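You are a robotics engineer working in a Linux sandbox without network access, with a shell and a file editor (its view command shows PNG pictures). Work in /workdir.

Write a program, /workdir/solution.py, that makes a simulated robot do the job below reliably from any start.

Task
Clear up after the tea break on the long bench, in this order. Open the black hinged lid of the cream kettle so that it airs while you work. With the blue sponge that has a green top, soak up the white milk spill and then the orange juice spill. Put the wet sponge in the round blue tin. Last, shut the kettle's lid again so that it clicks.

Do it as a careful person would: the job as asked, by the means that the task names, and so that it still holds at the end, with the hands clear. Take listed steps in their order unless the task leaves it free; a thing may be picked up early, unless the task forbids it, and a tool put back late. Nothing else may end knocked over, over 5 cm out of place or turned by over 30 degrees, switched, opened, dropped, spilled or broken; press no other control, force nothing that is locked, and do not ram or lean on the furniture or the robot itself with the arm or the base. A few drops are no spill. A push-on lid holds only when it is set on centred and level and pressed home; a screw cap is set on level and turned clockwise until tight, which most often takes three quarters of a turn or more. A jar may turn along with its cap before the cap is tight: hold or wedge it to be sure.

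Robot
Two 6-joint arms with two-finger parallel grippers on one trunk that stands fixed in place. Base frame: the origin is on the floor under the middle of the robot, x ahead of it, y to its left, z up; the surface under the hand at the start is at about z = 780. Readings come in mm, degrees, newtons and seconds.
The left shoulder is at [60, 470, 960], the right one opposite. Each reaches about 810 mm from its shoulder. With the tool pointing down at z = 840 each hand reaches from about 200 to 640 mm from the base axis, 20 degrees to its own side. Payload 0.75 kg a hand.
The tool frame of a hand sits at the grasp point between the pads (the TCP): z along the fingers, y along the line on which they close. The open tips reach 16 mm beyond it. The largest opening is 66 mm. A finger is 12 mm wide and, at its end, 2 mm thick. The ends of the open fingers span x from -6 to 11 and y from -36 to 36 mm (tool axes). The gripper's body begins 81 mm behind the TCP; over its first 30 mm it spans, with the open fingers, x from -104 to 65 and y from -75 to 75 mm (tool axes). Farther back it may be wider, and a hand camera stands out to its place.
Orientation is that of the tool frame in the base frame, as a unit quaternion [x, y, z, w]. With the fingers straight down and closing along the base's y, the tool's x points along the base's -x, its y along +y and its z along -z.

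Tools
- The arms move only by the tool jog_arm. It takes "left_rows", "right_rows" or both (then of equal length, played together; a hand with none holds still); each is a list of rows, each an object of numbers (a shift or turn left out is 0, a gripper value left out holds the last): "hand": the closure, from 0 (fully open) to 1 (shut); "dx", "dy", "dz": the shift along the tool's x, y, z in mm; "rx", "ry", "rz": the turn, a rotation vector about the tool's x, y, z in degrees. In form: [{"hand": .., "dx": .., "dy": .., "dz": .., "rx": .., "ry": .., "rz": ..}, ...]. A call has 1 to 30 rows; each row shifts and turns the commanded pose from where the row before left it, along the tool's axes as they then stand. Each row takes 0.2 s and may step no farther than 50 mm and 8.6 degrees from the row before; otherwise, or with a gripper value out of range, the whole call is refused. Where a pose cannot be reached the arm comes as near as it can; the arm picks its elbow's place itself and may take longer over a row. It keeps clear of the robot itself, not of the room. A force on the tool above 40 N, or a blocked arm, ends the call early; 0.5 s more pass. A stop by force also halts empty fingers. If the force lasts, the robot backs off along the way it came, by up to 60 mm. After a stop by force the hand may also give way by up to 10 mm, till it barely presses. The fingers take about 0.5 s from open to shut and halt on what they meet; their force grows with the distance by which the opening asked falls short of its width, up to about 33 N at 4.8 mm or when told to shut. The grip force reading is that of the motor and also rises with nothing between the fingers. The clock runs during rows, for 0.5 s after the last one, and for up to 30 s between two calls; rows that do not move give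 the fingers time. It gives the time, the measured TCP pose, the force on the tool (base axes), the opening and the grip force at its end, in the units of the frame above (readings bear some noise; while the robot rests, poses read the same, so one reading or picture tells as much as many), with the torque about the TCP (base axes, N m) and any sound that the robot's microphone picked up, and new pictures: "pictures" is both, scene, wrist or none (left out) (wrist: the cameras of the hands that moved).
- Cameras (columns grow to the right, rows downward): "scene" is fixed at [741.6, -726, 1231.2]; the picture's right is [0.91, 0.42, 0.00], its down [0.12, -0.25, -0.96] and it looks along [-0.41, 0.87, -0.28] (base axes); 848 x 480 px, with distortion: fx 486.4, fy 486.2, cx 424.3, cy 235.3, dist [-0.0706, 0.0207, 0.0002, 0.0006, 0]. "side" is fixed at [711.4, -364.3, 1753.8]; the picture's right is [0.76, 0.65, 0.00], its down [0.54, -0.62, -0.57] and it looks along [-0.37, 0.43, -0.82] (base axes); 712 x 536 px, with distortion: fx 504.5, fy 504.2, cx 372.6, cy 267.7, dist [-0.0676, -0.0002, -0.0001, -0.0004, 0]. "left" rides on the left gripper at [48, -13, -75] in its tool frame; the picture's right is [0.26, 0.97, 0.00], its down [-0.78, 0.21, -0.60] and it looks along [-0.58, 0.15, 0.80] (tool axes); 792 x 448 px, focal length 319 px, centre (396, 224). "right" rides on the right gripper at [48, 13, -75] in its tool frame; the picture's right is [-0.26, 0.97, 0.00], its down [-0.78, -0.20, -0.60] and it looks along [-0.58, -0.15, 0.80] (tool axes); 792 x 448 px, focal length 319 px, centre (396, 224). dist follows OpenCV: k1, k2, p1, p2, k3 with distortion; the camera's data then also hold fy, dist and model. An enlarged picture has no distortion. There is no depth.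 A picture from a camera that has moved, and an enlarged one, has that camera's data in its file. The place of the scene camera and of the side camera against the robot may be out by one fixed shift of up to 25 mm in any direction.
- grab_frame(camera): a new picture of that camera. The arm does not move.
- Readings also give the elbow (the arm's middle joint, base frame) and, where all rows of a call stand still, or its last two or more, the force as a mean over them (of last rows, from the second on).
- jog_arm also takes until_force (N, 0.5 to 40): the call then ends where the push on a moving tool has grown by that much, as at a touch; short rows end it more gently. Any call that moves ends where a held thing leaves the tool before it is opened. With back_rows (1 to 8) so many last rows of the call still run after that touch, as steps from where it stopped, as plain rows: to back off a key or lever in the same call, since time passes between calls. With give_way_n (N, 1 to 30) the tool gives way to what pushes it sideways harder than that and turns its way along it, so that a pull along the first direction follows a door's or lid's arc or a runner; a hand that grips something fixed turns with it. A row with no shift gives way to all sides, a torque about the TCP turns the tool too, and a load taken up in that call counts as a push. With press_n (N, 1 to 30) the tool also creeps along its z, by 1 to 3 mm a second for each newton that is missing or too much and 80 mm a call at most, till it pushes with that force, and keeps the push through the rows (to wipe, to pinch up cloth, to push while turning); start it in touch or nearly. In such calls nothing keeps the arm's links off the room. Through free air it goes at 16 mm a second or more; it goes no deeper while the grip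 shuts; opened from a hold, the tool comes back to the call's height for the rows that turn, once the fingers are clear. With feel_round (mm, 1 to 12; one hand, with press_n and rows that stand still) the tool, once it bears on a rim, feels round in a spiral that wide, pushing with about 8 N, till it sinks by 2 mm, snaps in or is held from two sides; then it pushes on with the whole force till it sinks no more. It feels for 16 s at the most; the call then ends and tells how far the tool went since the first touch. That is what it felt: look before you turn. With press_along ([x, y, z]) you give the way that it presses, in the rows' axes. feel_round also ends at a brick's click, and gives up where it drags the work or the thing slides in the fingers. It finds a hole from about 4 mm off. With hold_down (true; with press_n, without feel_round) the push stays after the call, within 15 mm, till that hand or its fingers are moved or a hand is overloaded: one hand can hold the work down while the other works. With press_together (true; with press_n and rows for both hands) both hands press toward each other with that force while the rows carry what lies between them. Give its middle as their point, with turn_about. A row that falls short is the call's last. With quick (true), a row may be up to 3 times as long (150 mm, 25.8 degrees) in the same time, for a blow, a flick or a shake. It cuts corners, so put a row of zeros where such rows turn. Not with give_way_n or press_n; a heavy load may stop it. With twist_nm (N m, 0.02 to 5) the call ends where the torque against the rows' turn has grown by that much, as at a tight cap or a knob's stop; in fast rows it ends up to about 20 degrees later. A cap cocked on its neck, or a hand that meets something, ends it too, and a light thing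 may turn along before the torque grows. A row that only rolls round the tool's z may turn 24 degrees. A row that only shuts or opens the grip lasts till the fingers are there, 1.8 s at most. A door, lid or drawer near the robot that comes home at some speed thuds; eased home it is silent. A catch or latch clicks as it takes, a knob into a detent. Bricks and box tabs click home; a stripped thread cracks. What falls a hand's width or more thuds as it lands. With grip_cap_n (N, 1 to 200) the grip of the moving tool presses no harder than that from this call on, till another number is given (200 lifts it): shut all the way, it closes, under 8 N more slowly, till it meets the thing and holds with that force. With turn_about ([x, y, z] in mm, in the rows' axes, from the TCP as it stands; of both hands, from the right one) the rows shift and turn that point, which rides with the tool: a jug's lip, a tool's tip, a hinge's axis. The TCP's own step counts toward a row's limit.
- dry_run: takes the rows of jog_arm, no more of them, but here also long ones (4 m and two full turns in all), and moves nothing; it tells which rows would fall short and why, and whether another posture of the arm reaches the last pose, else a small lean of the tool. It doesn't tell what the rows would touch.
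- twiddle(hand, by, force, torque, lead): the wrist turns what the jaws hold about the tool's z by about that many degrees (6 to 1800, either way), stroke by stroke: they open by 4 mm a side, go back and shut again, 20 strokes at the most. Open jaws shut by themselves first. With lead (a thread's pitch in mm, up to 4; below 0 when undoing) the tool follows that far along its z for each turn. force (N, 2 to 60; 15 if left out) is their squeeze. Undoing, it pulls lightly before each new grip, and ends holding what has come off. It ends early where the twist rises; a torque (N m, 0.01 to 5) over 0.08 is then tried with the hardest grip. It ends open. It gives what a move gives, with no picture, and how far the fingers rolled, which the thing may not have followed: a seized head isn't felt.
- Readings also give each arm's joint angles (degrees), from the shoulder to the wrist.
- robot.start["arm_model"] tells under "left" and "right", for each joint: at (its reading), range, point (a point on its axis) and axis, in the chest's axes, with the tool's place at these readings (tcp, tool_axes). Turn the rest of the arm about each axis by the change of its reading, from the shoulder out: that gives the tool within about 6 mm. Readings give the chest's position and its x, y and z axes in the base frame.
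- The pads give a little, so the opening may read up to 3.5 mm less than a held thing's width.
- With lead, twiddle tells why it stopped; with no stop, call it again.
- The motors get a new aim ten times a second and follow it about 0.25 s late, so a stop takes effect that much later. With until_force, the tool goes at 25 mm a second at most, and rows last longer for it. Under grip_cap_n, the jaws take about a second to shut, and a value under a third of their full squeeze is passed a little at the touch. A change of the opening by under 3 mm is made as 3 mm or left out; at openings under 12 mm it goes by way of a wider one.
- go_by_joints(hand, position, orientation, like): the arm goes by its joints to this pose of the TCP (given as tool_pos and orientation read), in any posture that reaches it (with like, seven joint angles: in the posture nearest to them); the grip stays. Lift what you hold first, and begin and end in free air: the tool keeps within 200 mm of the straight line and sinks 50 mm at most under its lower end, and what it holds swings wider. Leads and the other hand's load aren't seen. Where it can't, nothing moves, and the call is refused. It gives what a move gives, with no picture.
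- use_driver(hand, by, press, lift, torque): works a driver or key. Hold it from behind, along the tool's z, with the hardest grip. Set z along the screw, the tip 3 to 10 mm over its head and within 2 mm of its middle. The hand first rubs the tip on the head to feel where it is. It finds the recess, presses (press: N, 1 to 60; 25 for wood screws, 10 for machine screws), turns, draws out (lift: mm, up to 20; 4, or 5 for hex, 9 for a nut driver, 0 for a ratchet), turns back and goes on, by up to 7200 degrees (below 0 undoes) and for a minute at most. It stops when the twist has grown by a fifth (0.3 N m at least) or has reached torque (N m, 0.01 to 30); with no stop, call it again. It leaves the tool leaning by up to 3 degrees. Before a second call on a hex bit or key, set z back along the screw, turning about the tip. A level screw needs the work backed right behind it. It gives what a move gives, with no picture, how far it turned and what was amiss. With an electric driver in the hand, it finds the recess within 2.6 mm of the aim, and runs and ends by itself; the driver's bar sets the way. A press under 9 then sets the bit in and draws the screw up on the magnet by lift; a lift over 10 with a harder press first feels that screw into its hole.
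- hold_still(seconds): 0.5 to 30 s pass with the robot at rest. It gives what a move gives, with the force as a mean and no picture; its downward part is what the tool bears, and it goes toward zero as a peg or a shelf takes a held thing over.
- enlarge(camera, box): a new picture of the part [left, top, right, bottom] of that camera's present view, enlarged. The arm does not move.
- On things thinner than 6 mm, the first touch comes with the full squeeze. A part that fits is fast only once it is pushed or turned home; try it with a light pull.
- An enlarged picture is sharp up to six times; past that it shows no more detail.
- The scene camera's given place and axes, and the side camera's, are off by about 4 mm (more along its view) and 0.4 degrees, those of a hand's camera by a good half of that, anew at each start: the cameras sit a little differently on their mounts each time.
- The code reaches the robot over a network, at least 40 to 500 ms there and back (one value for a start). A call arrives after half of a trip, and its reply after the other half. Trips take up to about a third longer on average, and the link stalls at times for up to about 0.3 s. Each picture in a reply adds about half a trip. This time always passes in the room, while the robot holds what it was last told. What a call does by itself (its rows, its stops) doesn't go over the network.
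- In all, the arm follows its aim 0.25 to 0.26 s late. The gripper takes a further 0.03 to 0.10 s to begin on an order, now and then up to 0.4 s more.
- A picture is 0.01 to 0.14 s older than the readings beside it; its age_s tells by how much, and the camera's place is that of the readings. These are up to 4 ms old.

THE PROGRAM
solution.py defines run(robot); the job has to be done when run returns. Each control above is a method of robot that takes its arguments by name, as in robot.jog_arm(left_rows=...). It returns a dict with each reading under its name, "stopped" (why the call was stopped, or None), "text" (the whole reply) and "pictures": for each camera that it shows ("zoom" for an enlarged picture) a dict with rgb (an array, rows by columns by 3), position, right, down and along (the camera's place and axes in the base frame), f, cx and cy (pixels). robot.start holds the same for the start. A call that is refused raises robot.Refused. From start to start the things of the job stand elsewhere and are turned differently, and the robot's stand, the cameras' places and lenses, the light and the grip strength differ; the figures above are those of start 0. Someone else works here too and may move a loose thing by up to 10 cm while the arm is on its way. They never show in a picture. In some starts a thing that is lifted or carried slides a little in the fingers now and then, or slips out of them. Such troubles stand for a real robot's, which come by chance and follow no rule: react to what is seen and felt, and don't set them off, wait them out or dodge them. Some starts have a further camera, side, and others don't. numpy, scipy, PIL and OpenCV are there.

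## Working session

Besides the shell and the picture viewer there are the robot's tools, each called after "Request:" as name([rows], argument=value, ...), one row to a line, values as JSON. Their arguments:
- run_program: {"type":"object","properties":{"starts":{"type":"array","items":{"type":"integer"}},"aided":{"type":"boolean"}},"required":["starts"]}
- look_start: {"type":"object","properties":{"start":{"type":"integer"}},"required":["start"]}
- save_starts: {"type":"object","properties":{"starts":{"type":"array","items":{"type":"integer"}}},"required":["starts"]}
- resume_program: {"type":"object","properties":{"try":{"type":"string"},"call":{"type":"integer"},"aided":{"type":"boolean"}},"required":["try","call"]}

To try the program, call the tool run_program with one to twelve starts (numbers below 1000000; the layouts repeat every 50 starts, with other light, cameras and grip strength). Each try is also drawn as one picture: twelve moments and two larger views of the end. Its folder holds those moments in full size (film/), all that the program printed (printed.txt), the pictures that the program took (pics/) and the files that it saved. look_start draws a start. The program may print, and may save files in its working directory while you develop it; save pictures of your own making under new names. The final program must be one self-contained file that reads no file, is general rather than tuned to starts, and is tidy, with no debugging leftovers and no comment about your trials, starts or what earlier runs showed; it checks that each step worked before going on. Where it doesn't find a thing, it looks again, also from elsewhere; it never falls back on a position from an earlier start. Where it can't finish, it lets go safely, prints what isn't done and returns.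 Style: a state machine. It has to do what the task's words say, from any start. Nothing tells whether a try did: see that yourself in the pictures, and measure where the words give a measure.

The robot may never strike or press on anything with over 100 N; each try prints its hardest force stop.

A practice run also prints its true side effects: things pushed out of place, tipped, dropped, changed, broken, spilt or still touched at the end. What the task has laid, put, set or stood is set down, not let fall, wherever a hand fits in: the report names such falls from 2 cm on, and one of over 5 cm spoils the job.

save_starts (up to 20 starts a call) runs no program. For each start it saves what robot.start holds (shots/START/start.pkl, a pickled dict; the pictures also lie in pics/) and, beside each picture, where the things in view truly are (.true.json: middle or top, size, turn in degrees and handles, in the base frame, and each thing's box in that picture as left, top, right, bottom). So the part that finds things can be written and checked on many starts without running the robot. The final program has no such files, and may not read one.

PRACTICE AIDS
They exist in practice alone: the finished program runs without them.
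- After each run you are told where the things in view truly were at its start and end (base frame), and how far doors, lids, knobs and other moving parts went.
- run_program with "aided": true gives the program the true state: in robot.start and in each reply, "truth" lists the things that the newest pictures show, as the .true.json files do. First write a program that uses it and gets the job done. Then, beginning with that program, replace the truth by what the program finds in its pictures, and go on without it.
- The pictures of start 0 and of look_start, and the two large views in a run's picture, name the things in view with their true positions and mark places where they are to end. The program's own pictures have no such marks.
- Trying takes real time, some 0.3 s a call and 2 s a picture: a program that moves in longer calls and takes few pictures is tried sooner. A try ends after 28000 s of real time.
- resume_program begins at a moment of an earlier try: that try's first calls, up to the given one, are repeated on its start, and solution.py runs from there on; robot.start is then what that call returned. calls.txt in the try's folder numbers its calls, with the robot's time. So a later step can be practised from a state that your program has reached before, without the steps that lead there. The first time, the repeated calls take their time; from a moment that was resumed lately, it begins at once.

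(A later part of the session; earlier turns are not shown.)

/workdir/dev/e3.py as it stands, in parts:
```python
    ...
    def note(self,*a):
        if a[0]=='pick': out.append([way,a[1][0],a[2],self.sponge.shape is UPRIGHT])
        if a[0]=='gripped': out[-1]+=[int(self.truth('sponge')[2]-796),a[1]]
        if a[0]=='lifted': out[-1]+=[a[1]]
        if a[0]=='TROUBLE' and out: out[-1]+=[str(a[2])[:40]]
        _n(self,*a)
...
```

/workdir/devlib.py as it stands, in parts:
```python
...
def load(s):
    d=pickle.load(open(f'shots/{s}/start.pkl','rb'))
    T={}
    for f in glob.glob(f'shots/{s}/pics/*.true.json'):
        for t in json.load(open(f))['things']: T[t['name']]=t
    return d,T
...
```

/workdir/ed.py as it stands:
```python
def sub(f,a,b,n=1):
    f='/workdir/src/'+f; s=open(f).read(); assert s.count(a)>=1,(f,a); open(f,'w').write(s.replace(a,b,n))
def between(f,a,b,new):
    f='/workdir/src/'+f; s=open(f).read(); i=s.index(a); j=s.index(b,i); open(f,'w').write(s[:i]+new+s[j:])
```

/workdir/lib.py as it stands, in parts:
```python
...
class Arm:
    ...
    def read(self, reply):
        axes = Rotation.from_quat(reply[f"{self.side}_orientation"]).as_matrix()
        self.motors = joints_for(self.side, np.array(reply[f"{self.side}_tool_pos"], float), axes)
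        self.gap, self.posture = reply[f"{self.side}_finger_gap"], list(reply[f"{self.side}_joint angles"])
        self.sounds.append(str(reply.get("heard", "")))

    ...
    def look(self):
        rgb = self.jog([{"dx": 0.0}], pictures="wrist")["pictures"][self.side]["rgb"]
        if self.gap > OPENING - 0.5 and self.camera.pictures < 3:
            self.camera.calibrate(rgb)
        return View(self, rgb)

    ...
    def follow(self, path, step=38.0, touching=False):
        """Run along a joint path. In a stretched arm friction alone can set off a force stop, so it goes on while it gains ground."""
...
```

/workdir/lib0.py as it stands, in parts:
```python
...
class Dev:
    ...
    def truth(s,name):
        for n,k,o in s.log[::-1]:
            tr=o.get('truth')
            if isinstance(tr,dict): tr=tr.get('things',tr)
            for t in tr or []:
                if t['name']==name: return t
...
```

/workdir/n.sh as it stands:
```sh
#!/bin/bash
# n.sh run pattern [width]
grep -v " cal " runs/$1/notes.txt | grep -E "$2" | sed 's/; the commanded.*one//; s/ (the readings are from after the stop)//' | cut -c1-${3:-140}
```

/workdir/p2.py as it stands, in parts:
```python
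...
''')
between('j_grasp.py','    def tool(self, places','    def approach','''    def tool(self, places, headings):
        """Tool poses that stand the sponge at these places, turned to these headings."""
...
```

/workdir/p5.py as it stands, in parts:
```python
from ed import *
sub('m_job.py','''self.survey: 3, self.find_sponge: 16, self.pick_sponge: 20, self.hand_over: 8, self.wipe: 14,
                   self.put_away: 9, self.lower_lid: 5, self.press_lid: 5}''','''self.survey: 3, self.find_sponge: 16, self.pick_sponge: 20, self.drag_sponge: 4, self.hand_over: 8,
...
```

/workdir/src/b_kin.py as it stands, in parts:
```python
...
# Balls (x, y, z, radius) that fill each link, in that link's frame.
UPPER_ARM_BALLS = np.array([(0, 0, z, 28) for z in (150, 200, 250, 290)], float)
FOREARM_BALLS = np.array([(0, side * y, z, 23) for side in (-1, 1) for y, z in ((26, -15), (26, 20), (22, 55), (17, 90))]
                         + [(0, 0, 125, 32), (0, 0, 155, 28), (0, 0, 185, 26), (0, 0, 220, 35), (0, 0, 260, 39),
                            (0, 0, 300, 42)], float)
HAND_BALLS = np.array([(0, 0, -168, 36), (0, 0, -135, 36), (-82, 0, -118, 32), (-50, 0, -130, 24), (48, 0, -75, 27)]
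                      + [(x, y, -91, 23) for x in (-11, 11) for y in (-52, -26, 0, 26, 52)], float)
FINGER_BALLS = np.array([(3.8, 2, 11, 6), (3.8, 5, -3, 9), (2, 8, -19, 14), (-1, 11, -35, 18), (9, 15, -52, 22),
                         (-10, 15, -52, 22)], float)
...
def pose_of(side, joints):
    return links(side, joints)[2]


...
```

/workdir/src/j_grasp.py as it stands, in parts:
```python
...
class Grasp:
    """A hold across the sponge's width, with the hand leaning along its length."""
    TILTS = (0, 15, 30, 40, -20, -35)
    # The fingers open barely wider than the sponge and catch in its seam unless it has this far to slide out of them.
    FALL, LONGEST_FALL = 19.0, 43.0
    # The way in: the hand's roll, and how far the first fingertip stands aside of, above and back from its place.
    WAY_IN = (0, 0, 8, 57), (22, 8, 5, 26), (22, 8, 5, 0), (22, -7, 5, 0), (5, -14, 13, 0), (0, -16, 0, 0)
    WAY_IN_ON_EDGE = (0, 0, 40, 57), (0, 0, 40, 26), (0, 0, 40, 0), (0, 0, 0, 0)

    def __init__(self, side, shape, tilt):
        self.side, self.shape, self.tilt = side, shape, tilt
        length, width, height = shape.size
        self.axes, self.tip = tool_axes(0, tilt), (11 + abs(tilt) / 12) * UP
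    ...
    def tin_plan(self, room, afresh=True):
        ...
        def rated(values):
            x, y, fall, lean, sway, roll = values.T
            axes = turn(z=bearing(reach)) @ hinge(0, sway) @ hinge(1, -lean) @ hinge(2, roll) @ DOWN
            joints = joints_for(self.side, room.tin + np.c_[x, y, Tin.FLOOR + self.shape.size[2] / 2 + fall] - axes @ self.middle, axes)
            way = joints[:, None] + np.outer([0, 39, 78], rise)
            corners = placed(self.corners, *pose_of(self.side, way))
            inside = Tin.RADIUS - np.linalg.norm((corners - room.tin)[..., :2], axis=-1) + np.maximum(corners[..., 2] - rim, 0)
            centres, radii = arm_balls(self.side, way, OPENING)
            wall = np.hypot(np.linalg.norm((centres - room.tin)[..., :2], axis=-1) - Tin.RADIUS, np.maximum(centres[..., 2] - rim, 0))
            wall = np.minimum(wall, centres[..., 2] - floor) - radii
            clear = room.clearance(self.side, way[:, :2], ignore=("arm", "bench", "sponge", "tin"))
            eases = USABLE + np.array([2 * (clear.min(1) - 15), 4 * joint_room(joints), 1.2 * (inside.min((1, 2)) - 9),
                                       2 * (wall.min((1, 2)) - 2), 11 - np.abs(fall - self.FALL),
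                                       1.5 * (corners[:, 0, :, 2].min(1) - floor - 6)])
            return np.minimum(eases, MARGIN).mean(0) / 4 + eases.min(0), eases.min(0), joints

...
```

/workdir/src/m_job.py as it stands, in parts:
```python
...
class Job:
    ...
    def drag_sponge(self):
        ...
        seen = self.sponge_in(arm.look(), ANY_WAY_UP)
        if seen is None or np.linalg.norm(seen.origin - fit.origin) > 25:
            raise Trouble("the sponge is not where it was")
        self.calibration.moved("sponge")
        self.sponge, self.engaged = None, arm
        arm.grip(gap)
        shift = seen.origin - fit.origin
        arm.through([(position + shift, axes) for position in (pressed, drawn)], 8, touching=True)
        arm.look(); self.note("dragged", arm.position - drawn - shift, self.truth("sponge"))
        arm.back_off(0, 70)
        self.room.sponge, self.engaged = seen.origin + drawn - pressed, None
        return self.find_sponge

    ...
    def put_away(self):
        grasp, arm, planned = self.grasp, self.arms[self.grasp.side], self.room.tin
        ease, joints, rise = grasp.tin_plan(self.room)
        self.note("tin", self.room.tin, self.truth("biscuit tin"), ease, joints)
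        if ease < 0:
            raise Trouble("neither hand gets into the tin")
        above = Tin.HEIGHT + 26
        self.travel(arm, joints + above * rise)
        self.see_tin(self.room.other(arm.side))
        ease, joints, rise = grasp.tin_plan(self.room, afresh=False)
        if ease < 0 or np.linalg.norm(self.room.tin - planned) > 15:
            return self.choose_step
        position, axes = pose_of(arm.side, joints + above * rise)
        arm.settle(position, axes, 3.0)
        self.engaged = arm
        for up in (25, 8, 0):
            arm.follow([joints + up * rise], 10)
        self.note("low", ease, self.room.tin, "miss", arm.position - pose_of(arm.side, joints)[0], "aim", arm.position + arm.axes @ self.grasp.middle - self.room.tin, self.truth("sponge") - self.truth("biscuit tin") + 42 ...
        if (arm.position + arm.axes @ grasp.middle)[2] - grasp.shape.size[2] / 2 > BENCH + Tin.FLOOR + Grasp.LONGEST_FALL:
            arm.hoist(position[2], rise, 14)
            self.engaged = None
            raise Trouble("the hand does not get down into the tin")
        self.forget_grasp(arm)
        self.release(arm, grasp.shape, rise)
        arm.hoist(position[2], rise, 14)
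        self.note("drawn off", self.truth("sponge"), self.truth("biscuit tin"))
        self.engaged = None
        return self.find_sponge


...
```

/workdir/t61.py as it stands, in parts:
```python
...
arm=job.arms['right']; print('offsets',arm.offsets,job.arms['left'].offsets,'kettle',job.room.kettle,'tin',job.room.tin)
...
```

View /workdir/v/a.png

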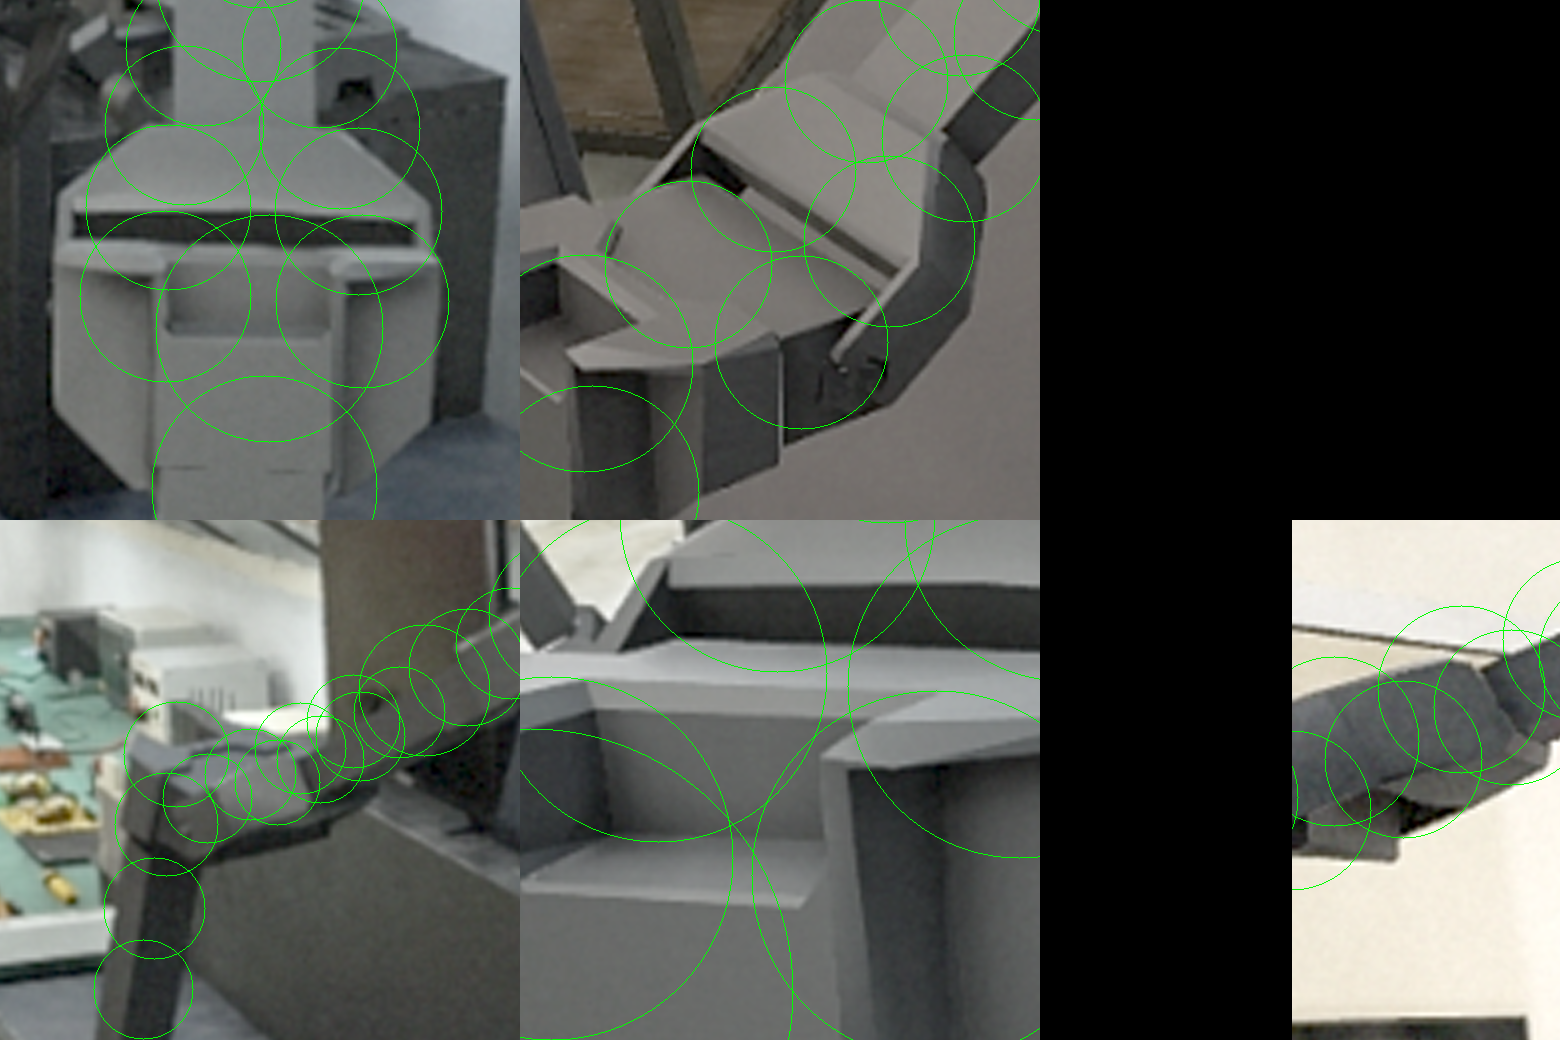

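```bash
cd /workdir; cat t46.py; cat > p6.py <<'E'
from ed import *
between('b_kin.py','UPPER_ARM_BALLS =','HAND_BALLS =','''UPPER_ARM_BALLS = np.array([(0, 0, z, 28) for z in (150, 200, 250, 290)]
                           + [(x, y, z, 20) for y in (-32, 32) for x, z in ((25, 286), (52, 286), (74, 292))], float)
FOREARM_BALLS = np.array([(x, side * y, z, 23) for side in (-1, 1)
                          for x, y, z in ((0, 26, -15), (-7, 28, 15), (10, 28, 22), (5, 22, 55), (0, 17, 90))]
                         + [(0, 0, z, radius) for z, radius in ((125, 32), (155, 28), (185, 26), (220, 35), (260, 39), (300, 42))],
                         float)
''')
sub('j_grasp.py','FALL, LONGEST_FALL = 19.0, 43.0','FALL, LONGEST_FALL = 19.0, 42.0')
sub('j_grasp.py','2 * (clear.min(1) - 15)','2 * (clear.min(1) - 12)')
sub('m_job.py','''        for up in (25, 8, 0):
            arm.follow([joints + up * rise], 10)
''','''        for up in (25, 8, 0):
            arm.follow([joints + up * rise], 10)
        if arm.position[2] > pose_of(arm.side, joints)[0][2] + 2:
            arm.follow([joints], 10)
''')
sub('m_job.py','''        arm.look(); self.note("dragged", arm.position - drawn - shift, self.truth("sponge"))
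''','''        self.note("dragged", arm.position - drawn - shift, self.truth("sponge"))
''')
E
PYTHONPATH=. python p6.py; ./mk.sh d2; python t61.py | tail -14 | cut -c1-100; OMP_NUM_THREADS=1 python t46.py
```

```text
exec(open('t9.py').read().split('def one')[0])
def one(s):
    d,T=load(s); room=Room({k:A(k) for k in SIDES}); room.kettle=np.array(ktruth(T)); room.kettle[6]=82; K=room.kettle[:3]
    room.tin=np.r_[T['biscuit tin']['centre'][:2],780.]; room.cabinet=K[:2]+[93,545]
    r=f'{s} T{room.tin[:2].astype(int)}'
    for side in SIDES:
        r+=f' |{side[0]} '
        for tl in Grasp.TILTS:
            g=Grasp(side,UPRIGHT,tl); e,q,_=g.tin_plan(room)
            if e>3:
                p,R=pose_of(side,q); r+=f'{int(e)}/{int((p+R@g.middle)[2]-800)} '
            else: r+='. '
    return r
print('\n'.join(Pool(2).map(one,range(40))))
102  | r gap 30.0 armball 4 [ 264.2 -322.6 1112.3] kball 21/35 [ 296.4 -357.2 1066.2] | l gap 428.4 
103  | r gap 30.0 armball 4 [ 264.2 -322.6 1112.3] kball 21/35 [ 296.4 -357.2 1066.2] | l gap 427.3 
104  | r gap 28.9 armball 4 [ 264.8 -322.1 1110.8] kball 21/35 [ 296.4 -357.2 1066.2] | l gap 426.8 
105  | r gap 15.5 armball 4 [ 277.7 -310.6 1078. ] kball 21/35 [ 296.4 -357.2 1066.2] | l gap 426.6 
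106  | r gap 15.5 armball 4 [ 279.6 -308.8 1072.1] kball 21/35 [ 296.4 -357.2 1066.2] | l gap 426.8 
107  | r gap 15.5 armball 4 [ 281.9 -307.8 1065.3] kball 21/35 [ 296.4 -357.2 1066.2] | l gap 426.8 
108  | r gap 15.4 armball 4 [ 282.1 -307.8 1064.8] kball 21/35 [ 296.4 -357.2 1066.2] | l gap 426.7 
109  | r gap 14.3 armball 4 [ 280.4 -309.6 1070.7] kball 21/35 [ 296.4 -357.2 1066.2] | l gap 426.7 
110  | r gap 14.3 armball 4 [ 280.5 -309.7 1070.6] kball 21/35 [ 296.4 -357.2 1066.2] | l gap 426.6 
111  | r gap 14.1 armball 4 [ 279.5 -310.6 1073.8] kball 21/35 [ 296.4 -357.2 1066.2] | l gap 426.6 
112  | r gap 14.2 armball 4 [ 279.3 -310.6 1074. ] kball 21/35 [ 296.4 -357.2 1066.2] | l gap 426.6 
113  | r gap 14.5 armball 4 [ 277.  -312.9 1081.1] kball 21/35 [ 296.4 -357.2 1066.2] | l gap 426.6 
114  | r gap 14.7 armball 4 [ 277.  -312.6 1080.8] kball 21/35 [ 296.4 -357.2 1066.2] | l gap 426.6 
115  | r gap 25.2 armball 4 [ 267.2 -322.  1107. ] kball 21/35 [ 296.4 -357.2 1066.2] | l gap 426.4 
0 T[ 645 -167] |l . . . . . .  |r 6/35 6/35 6/35 7/33 4/37 6/35 
1 T[577 -79] |l 6/35 6/35 6/35 7/34 7/34 4/37  |r 9/32 9/32 9/32 12/29 9/32 9/32 
2 T[ 615 -114] |l . . . . . 3/38  |r 16/25 19/22 21/20 19/22 22/19 22/18 
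3 T[590 -89] |l . . 3/37 4/37 . 4/37  |r 15/26 16/25 16/25 17/24 20/21 22/19 
4 T[ 649 -141] |l . . . . . .  |r 12/29 9/32 6/35 7/34 17/24 17/24 
5 T[575 -58] |l 10/31 7/34 9/32 8/33 13/28 12/29  |r 15/26 14/27 17/24 17/24 21/20 22/19 
6 T[ 563 -264] |l . . . . . .  |r 20/21 21/20 21/20 20/21 22/19 22/19 
7 T[575 -21] |l 13/28 14/27 17/24 13/27 19/22 21/20  |r 10/31 9/32 6/35 7/34 14/27 16/25 
8 T[ 573 -204] |l . . . . . .  |r 21/20 22/19 22/19 22/19 22/18 22/19 
9 T[583 -22] |l 12/29 9/32 16/25 14/27 18/23 19/21  |r 11/30 10/31 9/32 7/34 14/27 14/27 
10 T[ 597 -167] |l . . . . . .  |r 16/25 16/25 16/25 16/25 21/20 22/19 
11 T[ 582 -288] |l . . . . . .  |r 20/21 21/20 22/18 22/18 22/18 22/19 
12 T[ 543 -211] |l . . . . . .  |r 18/23 20/21 22/19 21/20 22/19 22/18 
13 T[ 571 -159] |l . . . . . 3/38  |r 12/29 12/29 14/27 15/26 13/28 13/28 
14 T[ 636 -227] |l . . . . . .  |r 22/18 22/19 22/19 22/19 22/18 22/19 
15 T[588 -98] |l . . . 4/37 . 5/36  |r 7/34 10/31 10/31 11/30 9/32 8/33 
16 T[593  17] |l 15/26 15/26 17/24 16/24 21/19 22/18  |r . . . . . 3/38 
17 T[ 585 -298] |l . . . . . .  |r 21/20 22/19 22/18 22/18 22/19 22/19 
18 T[ 570 -163] |l . . . . . .  |r 12/29 11/30 13/28 15/26 13/28 14/27 
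19 T[587 -96] |l . . . . . .  |r 7/34 9/32 10/31 11/30 9/32 9/32 
20 T[ 636 -104] |l . . . . . .  |r 10/31 6/35 6/35 7/34 10/31 11/30 
21 T[622 -26] |l 7/34 7/34 7/34 7/34 9/32 9/32  |r . . . 4/37 . 4/37 
22 T[ 606 -103] |l . . . . . 3/37  |r 9/32 6/35 7/34 7/34 12/29 13/28 
23 T[ 595 -111] |l . . . . . .  |r 21/20 22/19 22/18 22/18 22/19 22/19 
24 T[ 617 -155] |l . . . . . .  |r 14/27 15/26 18/23 16/25 19/22 22/18 
25 T[ 572 -179] |l . . . . . .  |r 21/20 22/19 22/19 22/19 22/18 22/18 
26 T[ 613 -152] |l . . . . . .  |r 14/27 14/27 15/26 15/26 20/21 21/19 
27 T[ 605 -241] |l . . . . . .  |r 16/25 16/25 16/25 16/25 20/21 21/20 
28 T[681 -94] |l . . . . . .  |r . 4/37 4/37 7/34 6/35 5/36 
29 T[596 -54] |l 9/32 6/35 6/35 7/34 9/32 10/31  |r 13/28 14/27 17/24 13/28 20/21 22/19 
30 T[ 682 -306] |l . . . . . .  |r 14/27 11/30 16/25 14/17 20/21 19/22 
31 T[ 584 -235] |l . . . . . .  |r 21/20 22/19 22/19 22/19 22/18 22/18 
32 T[580 -14] |l 13/28 14/27 16/24 14/27 20/21 21/20  |r 11/30 8/33 9/32 8/33 13/26 15/26 
33 T[ 645 -217] |l . . . . . .  |r 10/31 8/33 10/31 10/31 9/32 10/31 
34 T[ 546 -136] |l . . . . . 3/38  |r 18/23 17/24 17/24 17/24 19/22 20/21 
35 T[ 583 -135] |l . . . . . .  |r 11/30 11/30 13/28 12/29 10/31 11/30 
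36 T[544 -79] |l 11/30 7/34 8/33 7/34 15/26 16/25  |r 15/26 15/26 15/26 15/26 19/22 19/22 
37 T[530 -92] |l 11/30 8/33 6/34 8/33 14/27 15/26  |r 18/23 18/23 17/24 17/24 22/19 22/18 
38 T[ 642 -280] |l . . . . . .  |r 12/29 11/30 14/27 12/29 11/30 14/27 
39 T[ 584 -158] |l . . . . . .  |r 10/31 11/30 12/29 11/30 10/31 13/28 
```

```bash
cd /workdir; python - <<'E'
import glob,re,collections
D=collections.defaultdict(list)
for f in sorted(glob.glob('runs/*/printed.txt')):
    m=re.match(r'runs/(\d+)_start(\d+)',f)
    if not m or int(m[1])<30: continue
    t=open(f).read(); D[int(m[2])%50].append(m[1]+('+' if 'All done' in t else '-'))
print({k:' '.join(v) for k,v in sorted(D.items())}); print('never',[k for k in range(40) if k not in D])
E
```

```text
{0: '035+ 036+ 038+ 039+', 1: '032+ 035+', 2: '040+', 3: '031- 033- 034- 040+', 4: '032+', 5: '032+', 6: '032+ 035+', 7: '040- 041+', 8: '032+', 9: '031- 033- 034-', 10: '032+', 11: '032- 035+', 12: '040+', 13: '040+', 14: '035+ 036+', 15: '032+ 038+', 16: '032+ 035+', 17: '040+', 18: '031- 033- 034-', 19: '032+ 038+', 20: '032+ 038+', 21: '035+ 036+ 038+', 23: '040+', 24: '040+', 25: '031- 033- 034-', 27: '040+', 28: '035+ 036+ 038+ 039+ 040+', 30: '035- 036- 038+ 040+', 31: '031- 033-', 33: '038+', 34: '031- 033-', 35: '038+', 36: '031- 038+ 039+ 039+', 37: '030- 031- 032+ 038- 039+ 039+ 040+', 38: '035+ 036+ 037-', 39: '038+'}
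never [22, 26, 29, 32]
```

Request:
run_program(starts=[222,226,229,232,209,218,225,231,234,238,203,207])

```text
start 222: the program ran to its end; ended at 379 s after 132 calls; force stops 0; side effects: sponge was let fall 2 cm into its place; picture: runs/042_start222/film.png
truly, at the start (base frame, mm): kettle lid middle [381.0, -203.0, 979.0], turned to -0.0 degrees (shut 0.0, open 82.0); sponge middle [296.0, 339.0, 796.0]; biscuit tin middle [606.0, -103.0, 822.0], turned 0.0 degrees; kettle middle [380.0, -231.0, 878.0], turned -90.0 degrees; kettle switch middle [283.0, -255.0, 802.0], turned to -0.0 degrees (shut 0.0, open 14.0); yellow pot middle [400.0, -390.0, 830.0], turned -180.0 degrees
truly, at the end (base frame, mm): kettle lid middle [381.0, -203.0, 979.0], turned to -0.0 degrees (shut 0.0, open 82.0); sponge middle [596.0, -98.0, 800.0]; biscuit tin middle [606.0, -103.0, 822.0], turned 0.0 degrees; yellow pot middle [400.0, -390.0, 830.0], turned -180.0 degrees; kettle middle [381.0, -231.0, 878.0], turned -88.0 degrees; kettle switch middle [286.0, -258.0, 802.0], turned to 0.0 degrees (shut 0.0, open 14.0); old television middle [672.0, 690.0, 1272.0], turned -90.0 degrees
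truly, parts that move: kettle lid turns from 0 (shut) to 82 (open) degrees: -0 at the start, -0 to 81.9 on the way, -0 at the end; kettle switch turns from 0 (shut) to 14 (open) degrees: -0 at the start, -0 to -0 on the way, 0 at the end
All done.

start 226: the program ran to its end; ended at 378 s after 140 calls; force stops 0; side effects: none; picture: runs/042_start226/film.png
truly, at the start (base frame, mm): kettle lid middle [380.0, -204.0, 979.0], turned to -0.0 degrees (shut 0.0, open 82.0); sponge middle [339.0, 179.0, 796.0]; biscuit tin middle [613.0, -152.0, 822.0], turned 8.0 degrees; kettle middle [380.0, -232.0, 878.0], turned -90.0 degrees; kettle switch middle [283.0, -256.0, 802.0], turned to -0.0 degrees (shut 0.0, open 14.0); yellow pot middle [400.0, -390.0, 830.0], turned 180.0 degrees
truly, at the end (base frame, mm): kettle lid middle [381.0, -204.0, 979.0], turned to -0.0 degrees (shut 0.0, open 82.0); sponge middle [605.0, -114.0, 800.0]; biscuit tin middle [613.0, -152.0, 822.0], turned 8.0 degrees; yellow pot middle [400.0, -390.0, 830.0], turned 180.0 degrees; kettle middle [381.0, -232.0, 878.0], turned -89.0 degrees; old television middle [673.0, 690.0, 1272.0], turned -90.0 degrees; kettle switch middle [285.0, -257.0, 802.0], turned to 0.0 degrees (shut 0.0, open 14.0)
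truly, parts that move: kettle lid turns from 0 (shut) to 82 (open) degrees: -0 at the start, -0 to 81.9 on the way, -0 at the end; kettle switch turns from 0 (shut) to 14 (open) degrees: -0 at the start, -0 to -0 on the way, 0 at the end
All done.

start 229: the program ran to its end; ended at 399 s after 134 calls; force stops 1, the hardest at 40 N; side effects: sponge was let fall 2 cm into its place; picture: runs/042_start229/film.png
truly, at the start (base frame, mm): kettle lid middle [331.0, -153.0, 979.0], turned to -0.0 degrees (shut 0.0, open 82.0); sponge middle [247.0, 181.0, 796.0]; biscuit tin middle [596.0, -54.0, 822.0], turned -13.0 degrees; kettle middle [330.0, -181.0, 878.0], turned -90.0 degrees; kettle switch middle [233.0, -205.0, 802.0], turned to -0.0 degrees (shut 0.0, open 14.0); yellow pot middle [350.0, -340.0, 830.0], turned -180.0 degrees
truly, at the end (base frame, mm): kettle lid middle [330.0, -152.0, 979.0], turned to -0.0 degrees (shut 0.0, open 82.0); sponge middle [597.0, -57.0, 800.0]; biscuit tin middle [595.0, -53.0, 822.0], turned -13.0 degrees; yellow pot middle [350.0, -340.0, 830.0], turned -180.0 degrees; old television middle [622.0, 740.0, 1272.0], turned -90.0 degrees
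truly, parts that move: kettle lid turns from 0 (shut) to 82 (open) degrees: -0 at the start, -0 to 82 on the way, -0 at the end; kettle switch turns from 0 (shut) to 14 (open) degrees: -0 at the start, -0 to -0 on the way, 0 at the end
All done.

start 232: the program ran to its end; ended at 333 s after 120 calls; force stops 0; side effects: sponge was let fall 3 cm into its place; picture: runs/042_start232/film.png
truly, at the start (base frame, mm): kettle lid middle [381.0, -203.0, 979.0], turned to -0.0 degrees (shut 0.0, open 82.0); sponge middle [300.0, 341.0, 796.0]; biscuit tin middle [580.0, -14.0, 822.0], turned 6.0 degrees; kettle middle [380.0, -231.0, 878.0], turned -90.0 degrees; kettle switch middle [283.0, -255.0, 802.0], turned to -0.0 degrees (shut 0.0, open 14.0); yellow pot middle [400.0, -390.0, 830.0], turned -180.0 degrees
truly, at the end (base frame, mm): kettle lid middle [381.0, -204.0, 979.0], turned to -0.0 degrees (shut 0.0, open 82.0); sponge middle [604.0, -22.0, 800.0]; biscuit tin middle [576.0, -11.0, 822.0], turned 6.0 degrees; yellow pot middle [400.0, -390.0, 830.0], turned -180.0 degrees; kettle middle [381.0, -232.0, 878.0], turned -89.0 degrees; kettle switch middle [284.0, -257.0, 802.0], turned to 0.0 degrees (shut 0.0, open 14.0)
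truly, parts that move: kettle lid turns from 0 (shut) to 82 (open) degrees: -0 at the start, -0 to 81.9 on the way, -0 at the end; kettle switch turns from 0 (shut) to 14 (open) degrees: -0 at the start, -0 to -0 on the way, 0 at the end
All done.

start 209: the program ran to its end; ended at 310 s after 123 calls; force stops 4, the hardest at 40 N; side effects: none; picture: runs/042_start209/film.png
truly, at the start (base frame, mm): kettle lid middle [331.0, -153.0, 979.0], turned to -0.0 degrees (shut 0.0, open 82.0); sponge middle [322.0, 333.0, 796.0]; biscuit tin middle [583.0, -22.0, 822.0], turned -112.0 degrees; kettle middle [330.0, -181.0, 878.0], turned -90.0 degrees; kettle switch middle [233.0, -205.0, 802.0], turned to -0.0 degrees (shut 0.0, open 14.0); yellow pot middle [350.0, -340.0, 830.0], turned -180.0 degrees
truly, at the end (base frame, mm): kettle lid middle [331.0, -155.0, 979.0], turned to -0.0 degrees (shut 0.0, open 82.0); sponge middle [582.0, -32.0, 800.0]; biscuit tin middle [583.0, -22.0, 822.0], turned -112.0 degrees; yellow pot middle [350.0, -340.0, 830.0], turned -180.0 degrees; old television middle [622.0, 740.0, 1272.0], turned -90.0 degrees
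truly, parts that move: kettle lid turns from 0 (shut) to 82 (open) degrees: -0 at the start, -0 to 81.9 on the way, -0 at the end; kettle switch turns from 0 (shut) to 14 (open) degrees: -0 at the start, -0 to -0 on the way, 0 at the end
All done.

start 218: the program ran to its end; ended at 361 s after 132 calls; force stops 0; side effects: sponge was let fall 2 cm into its place; picture: runs/042_start218/film.png
truly, at the start (base frame, mm): kettle lid middle [330.0, -254.0, 979.0], turned to -0.0 degrees (shut 0.0, open 82.0); sponge middle [256.0, 211.0, 796.0]; biscuit tin middle [570.0, -163.0, 822.0], turned 121.0 degrees; kettle middle [330.0, -282.0, 878.0], turned -90.0 degrees; old television middle [623.0, 640.0, 1272.0], turned -90.0 degrees; yellow pot middle [350.0, -440.0, 830.0], turned 180.0 degrees; kettle switch middle [233.0, -306.0, 802.0], turned to -0.0 degrees (shut 0.0, open 14.0)
truly, at the end (base frame, mm): kettle lid middle [331.0, -254.0, 979.0], turned to -0.0 degrees (shut 0.0, open 82.0); sponge middle [536.0, -162.0, 800.0]; biscuit tin middle [570.0, -163.0, 822.0], turned 121.0 degrees; old television middle [623.0, 640.0, 1272.0], turned -90.0 degrees; yellow pot middle [350.0, -440.0, 830.0], turned 180.0 degrees; kettle middle [331.0, -282.0, 878.0], turned -89.0 degrees; kettle switch middle [234.0, -307.0, 802.0], turned to 0.0 degrees (shut 0.0, open 14.0)
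truly, parts that move: kettle lid turns from 0 (shut) to 82 (open) degrees: -0 at the start, -0 to 82 on the way, -0 at the end; kettle switch turns from 0 (shut) to 14 (open) degrees: -0 at the start, -0 to -0 on the way, 0 at the end
All done.

start 225: the program ran to its end; ended at 395 s after 134 calls; force stops 0; side effects: none; picture: runs/042_start225/film.png
truly, at the start (base frame, mm): kettle lid middle [331.0, -303.0, 979.0], turned to -0.0 degrees (shut 0.0, open 82.0); sponge middle [255.0, 31.0, 796.0]; biscuit tin middle [572.0, -179.0, 822.0], turned -111.0 degrees; kettle middle [330.0, -331.0, 878.0], turned -90.0 degrees; old television middle [622.0, 590.0, 1272.0], turned -90.0 degrees; yellow pot middle [350.0, -490.0, 830.0], turned -180.0 degrees; kettle switch middle [233.0, -355.0, 802.0], turned to -0.0 degrees (shut 0.0, open 14.0)
truly, at the end (base frame, mm): kettle lid middle [331.0, -305.0, 979.0], turned to -0.0 degrees (shut 0.0, open 82.0); sponge middle [588.0, -188.0, 800.0]; biscuit tin middle [572.0, -179.0, 822.0], turned -111.0 degrees; old television middle [622.0, 590.0, 1272.0], turned -90.0 degrees; yellow pot middle [350.0, -490.0, 830.0], turned -180.0 degrees; kettle middle [331.0, -333.0, 878.0], turned -89.0 degrees; kettle switch middle [235.0, -359.0, 802.0], turned to 0.0 degrees (shut 0.0, open 14.0)
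truly, parts that move: kettle lid turns from 0 (shut) to 82 (open) degrees: -0 at the start, -0 to 81.9 on the way, -0 at the end; kettle switch turns from 0 (shut) to 14 (open) degrees: -0 at the start, -0 to -0 on the way, 0 at the end
All done.

start 231: the program ran to its end; ended at 364 s after 137 calls; force stops 0; side effects: none; picture: runs/042_start231/film.png
truly, at the start (base frame, mm): kettle lid middle [330.0, -254.0, 979.0], turned to -0.0 degrees (shut 0.0, open 82.0); sponge middle [310.0, 88.0, 796.0]; biscuit tin middle [584.0, -235.0, 822.0], turned -176.0 degrees; kettle middle [330.0, -282.0, 878.0], turned -90.0 degrees; old television middle [623.0, 640.0, 1272.0], turned -90.0 degrees; kettle switch middle [233.0, -306.0, 802.0], turned to -0.0 degrees (shut 0.0, open 14.0); yellow pot middle [350.0, -440.0, 830.0], turned 180.0 degrees
truly, at the end (base frame, mm): kettle lid middle [332.0, -255.0, 979.0], turned to -0.0 degrees (shut 0.0, open 82.0); sponge middle [570.0, -223.0, 800.0]; biscuit tin middle [584.0, -235.0, 822.0], turned -176.0 degrees; old television middle [623.0, 640.0, 1272.0], turned -90.0 degrees; yellow pot middle [350.0, -440.0, 830.0], turned 180.0 degrees; kettle middle [332.0, -283.0, 878.0], turned -89.0 degrees; kettle switch middle [236.0, -309.0, 802.0], turned to 0.0 degrees (shut 0.0, open 14.0)
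truly, parts that move: kettle lid turns from 0 (shut) to 82 (open) degrees: -0 at the start, -0 to 81.8 on the way, -0 at the end; kettle switch turns from 0 (shut) to 14 (open) degrees: -0 at the start, -0 to -0 on the way, 0 at the end
All done.

start 234: the program ran to its end; ended at 390 s after 136 calls; force stops 0; side effects: none; picture: runs/042_start234/film.png
truly, at the start (base frame, mm): kettle lid middle [330.0, -254.0, 979.0], turned to -0.0 degrees (shut 0.0, open 82.0); sponge middle [353.0, 244.0, 796.0]; biscuit tin middle [546.0, -136.0, 822.0], turned 165.0 degrees; kettle middle [330.0, -282.0, 878.0], turned -90.0 degrees; old television middle [623.0, 640.0, 1272.0], turned -90.0 degrees; kettle switch middle [233.0, -306.0, 802.0], turned to -0.0 degrees (shut 0.0, open 14.0); yellow pot middle [350.0, -440.0, 830.0], turned 180.0 degrees
truly, at the end (base frame, mm): kettle lid middle [334.0, -252.0, 979.0], turned to -0.0 degrees (shut 0.0, open 82.0); sponge middle [543.0, -133.0, 800.0]; biscuit tin middle [546.0, -136.0, 822.0], turned 165.0 degrees; old television middle [623.0, 640.0, 1272.0], turned -90.0 degrees; yellow pot middle [350.0, -440.0, 830.0], turned 180.0 degrees; kettle middle [334.0, -280.0, 878.0], turned -89.0 degrees; kettle switch middle [238.0, -306.0, 802.0], turned to 0.0 degrees (shut 0.0, open 14.0)
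truly, parts that move: kettle lid turns from 0 (shut) to 82 (open) degrees: -0 at the start, -0 to 82 on the way, -0 at the end; kettle switch turns from 0 (shut) to 14 (open) degrees: -0 at the start, -0 to -0 on the way, 0 at the end
All done.

start 238: the program ran to its end; ended at 356 s after 124 calls; force stops 0; side effects: none; picture: runs/042_start238/film.png
truly, at the start (base frame, mm): kettle lid middle [380.0, -304.0, 979.0], turned to -0.0 degrees (shut 0.0, open 82.0); sponge middle [303.0, 165.0, 796.0]; biscuit tin middle [642.0, -280.0, 822.0], turned -15.0 degrees; kettle middle [380.0, -332.0, 878.0], turned -90.0 degrees; kettle switch middle [283.0, -356.0, 802.0], turned to -0.0 degrees (shut 0.0, open 14.0); old television middle [673.0, 590.0, 1272.0], turned -90.0 degrees; yellow pot middle [400.0, -490.0, 830.0], turned 180.0 degrees
truly, at the end (base frame, mm): kettle lid middle [380.0, -305.0, 979.0], turned to -0.0 degrees (shut 0.0, open 82.0); sponge middle [624.0, -309.0, 800.0]; biscuit tin middle [642.0, -280.0, 822.0], turned -15.0 degrees; yellow pot middle [400.0, -490.0, 830.0], turned 180.0 degrees; kettle middle [380.0, -333.0, 878.0], turned -88.0 degrees; kettle switch middle [284.0, -360.0, 802.0], turned to 0.0 degrees (shut 0.0, open 14.0); old television middle [673.0, 590.0, 1272.0], turned -90.0 degrees
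truly, parts that move: kettle lid turns from 0 (shut) to 82 (open) degrees: -0 at the start, -0 to 81.9 on the way, -0 at the end; kettle switch turns from 0 (shut) to 14 (open) degrees: -0 at the start, -0 to -0 on the way, 0 at the end
All done.

start 203: the program ran to its end; ended at 286 s after 108 calls; force stops 0; side effects: none; picture: runs/042_start203/film.png
truly, at the start (base frame, mm): kettle lid middle [331.0, -303.0, 979.0], turned to -0.0 degrees (shut 0.0, open 82.0); sponge middle [288.0, 104.0, 796.0]; biscuit tin middle [590.0, -89.0, 822.0], turned -6.0 degrees; kettle middle [330.0, -331.0, 878.0], turned -90.0 degrees; old television middle [622.0, 590.0, 1272.0], turned -90.0 degrees; kettle switch middle [233.0, -355.0, 802.0], turned to -0.0 degrees (shut 0.0, open 14.0); yellow pot middle [350.0, -490.0, 830.0], turned -180.0 degrees
truly, at the end (base frame, mm): kettle lid middle [327.0, -309.0, 979.0], turned to -0.0 degrees (shut 0.0, open 82.0); sponge middle [617.0, -103.0, 800.0]; biscuit tin middle [590.0, -89.0, 822.0], turned -6.0 degrees; old television middle [622.0, 590.0, 1272.0], turned -90.0 degrees; kettle middle [330.0, -337.0, 878.0], turned -84.0 degrees; yellow pot middle [350.0, -490.0, 830.0], turned -180.0 degrees; kettle switch middle [237.0, -371.0, 802.0], turned to 0.0 degrees (shut 0.0, open 14.0)
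truly, parts that move: kettle lid turns from 0 (shut) to 82 (open) degrees: -0 at the start, -0 to 82 on the way, -0 at the end; kettle switch turns from 0 (shut) to 14 (open) degrees: -0 at the start, -0 to -0 on the way, 0 at the end
All done.

start 207: the program ran to its end; ended at 363 s after 131 calls; force stops 0; side effects: none; picture: runs/042_start207/film.png
truly, at the start (base frame, mm): kettle lid middle [330.0, -154.0, 979.0], turned to -0.0 degrees (shut 0.0, open 82.0); sponge middle [246.0, 297.0, 796.0]; biscuit tin middle [575.0, -21.0, 822.0], turned 125.0 degrees; kettle middle [330.0, -182.0, 878.0], turned -90.0 degrees; kettle switch middle [233.0, -206.0, 802.0], turned to -0.0 degrees (shut 0.0, open 14.0); yellow pot middle [350.0, -340.0, 830.0], turned 180.0 degrees
truly, at the end (base frame, mm): kettle lid middle [331.0, -148.0, 979.0], turned to -0.0 degrees (shut 0.0, open 82.0); sponge middle [571.0, -13.0, 800.0]; biscuit tin middle [574.0, -20.0, 822.0], turned 125.0 degrees; yellow pot middle [350.0, -340.0, 830.0], turned 180.0 degrees; old television middle [623.0, 740.0, 1272.0], turned -90.0 degrees
truly, parts that move: kettle lid turns from 0 (shut) to 82 (open) degrees: -0 at the start, -0 to 75.2 on the way, -0 at the end; kettle switch turns from 0 (shut) to 14 (open) degrees: -0 at the start, -0 to -0 on the way, 0 at the end
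All done.
```

```bash
cd /workdir; ls runs/042_start207/film; python -c "
import cv2; print(cv2.imread('runs/042_start207/film.png').shape)"; cut -c1-170 runs/042_start207/fits.txt | head -14; ./n.sh 042_start207 'tip|lever|drawn \[|knob|trial|swung|TROU' 150; echo; cut -c1-170 runs/042_start203/fits.txt; ./n.sh 042_start203 'tip|lever|drawn \[|knob|trial|swung|TROU|tin \[|low' 150; grep -c . runs/042_start209/printed.txt; python - <<'E'
import pickle
for r in ('209','229'):
    log=pickle.load(open(f'/workdir/runs/042_start{r}/log.pkl','rb'))
    for i,(n,k,o) in enumerate(log):
        if o.get('stopped'): s='left' if 'left_rows' in k else 'right'; print(r,i,o['stopped'][:40],o[s+'_tool_pos'],o[s+'_joint angles'])
E
```

```text
00_0s.png
01_20s.png
02_42s.png
03_63s.png
04_89s.png
05_128s.png
06_146s.png
07_176s.png
08_214s.png
09_267s.png
10_314s.png
11_363s.png
(1000, 1280, 3)
0 [329.6 -153.6 780.1 86.9 -0.2 -0.1 -1.1] 0.80 206 tip [55.6 56.5 362.3]
3 [328 -148.7 780.3 91.1 0.1 0.1 -0.2] 0.76 173 tip [66.5 4.6 248.5]
5 [327.7 -151.2 778.9 89.8 -0.1 0.3 -0.6] 0.74 182 tip [57.2 5.7 218.6]
7 [327.2 -150.3 779.2 92.3 0.4 0.7 -0.8] 0.75 175 tip [54.1 2.1 215.6]
18 [329.7 -153.7 780.7 92.2 -0.4 -0.5 1.5] 0.82 203 tip [6.2 -0.8 283.7]
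23 [329.9 -153.1 780 92.7 -0.1 -0.4 2.5] 0.82 219 tip [12.2 -0.5 247.9]
34 [327.6 -148.8 786.6 90.6 5.1 1.4 81 ] 0.73 229 tip [-110.7 -6.1 289 ]
104 [319.3 -142.5 773.6 91  1.9 1.5 81.9] 0.73 225 tip [-21.1 -13.6 383.7]
107 [322.6 -152.8 781.2 89.8 0.3 -0.3 76 ] 0.81 246 tip [-125.9 -0.8 301.2]
112 [320.7 -146.2 783.5 91.5 4.5 0.8 80.8] 0.66 283 tip [-94.9 -0.4 285.8]
114 [320.2 -144.3 784.4 91.3 5.9 1.1 82 ] 0.68 280 tip [-91.7 -0.7 286.5]
123 [323.5 -147.2 780.6 89.6 -1.4 -0.5 1 ] 0.86 188 tip [9.4 3 272.7]
125 [324 -145.4 779 89.5 -0.4 -1  2.8] 0.84 209 tip [13.5 0.3 252.3]
[9] 21s tip [43.6 -0.2 186.4] 
[11] 30s levered 3 7.20 
[14] 34s drawn [54.5 3 207.5] 2.44 0.75 
[28] 63s knob 22.80 
[30] 66s trial 0.76 0.69 
[31] 71s swung 
[118] 331s knob 22.80 

0 [334 -308.3 780.4 89.6 -0.2 -0.1 -2.7] 0.88 222 tip [80.6 50.4 360 ]
3 [329.8 -305.2 780 91.1 0.1 -0.1 -0.2] 0.76 178 tip [67.5 5.3 247.8]
5 [328.5 -306.8 779.2 91.6 0  0.3 -1 ] 0.78 185 tip [56.6 3.4 216.8]
16 [332.1 -308.4 779 91  0.3 -0.6 2 ] 0.85 205 tip [4.7 0.4 288 ]
20 [331.9 -307.6 779.2 91.5 0.2 -0.3 2.6] 0.84 226 tip [11.2 -0.8 249.3]
28 [329 -313.3 779.6 90.8 0  0.3 81.7] 0.81 236 tip [-99.8 -2.5 291.7]
34 [333.1 -317.9 782.3 88.8 -1.8 0.2 81.8] 0.72 113 tip [230.8 135.4 350.9]
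36 none
85 [326.1 -308.7 773.2 95.4 1  1 82.2] 0.74 199 tip [-18.5 1.7 420.6]
88 [326.2 -317.6 780.1 95.2 -0.1 -0.2 81.8] 0.84 259 tip [-119.9 6.5 298.9]
91 [325.9 -317.5 780.2 95.5 -0.3 0 81.6] 0.81 287 tip [-89.7 -0.4 286.9]
100 [327.5 -311.8 779.2 95.7 -0.1 -0.8 2.2] 0.89 199 tip [11.7 -0.7 272.9]
102 [327.4 -310.3 778.2 95.6 0.8 -0.8 3.6] 0.84 213 tip [14 0.1 252.6]
[7] 16s tip [43.3 0 185.8] 
[9] 24s levered 3 5.90 
[12] 27s drawn [54.9 1.3 208.8] 2.25 0.79 
[22] 49s knob 22.90 
[24] 52s trial 0.79 0.59 
[25] 56s swung 
[65] 183s tin [592.3 -98.3 780 ] 20.86 [42.2 60.3 41.6 -35.4 63.9 92.4] 
[73] 204s low 20.76 [590.6 -97.5 780 ] miss [-1.4 -0.8 -2.2] aim [16.5 -19 39 ]  
[95] 252s knob 23.20 
[96] 255s lowered 
1
209 74 stopped in row 2 (left hand): the force  [588.0, -26.2, 945.3] [41.3, 54.2, 0.0, 37.4, 10.3, 41.4, 162.6]
209 75 stopped in row 2 (left hand): the force  [586.8, -23.1, 947.4] [41.2, 52.9, 0.0, 39.4, 10.7, 40.7, 161.9]
209 86 stopped in row 2 (left hand): the force  [586.4, -22.4, 887.1] [41.1, 58.7, 0.0, 37.6, 10.9, 41.3, 162.0]
209 89 stopped in row 8 (left hand): the force  [591.9, -23.7, 938.5] [40.8, 54.7, 0.0, 37.7, 11.4, 40.6, 162.0]
229 101 stopped in row 5 (left hand): the force  [585.7, -49.3, 849.6] [43.5, 64.5, 0.0, 35.3, 7.5, 33.0, 167.6]
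```

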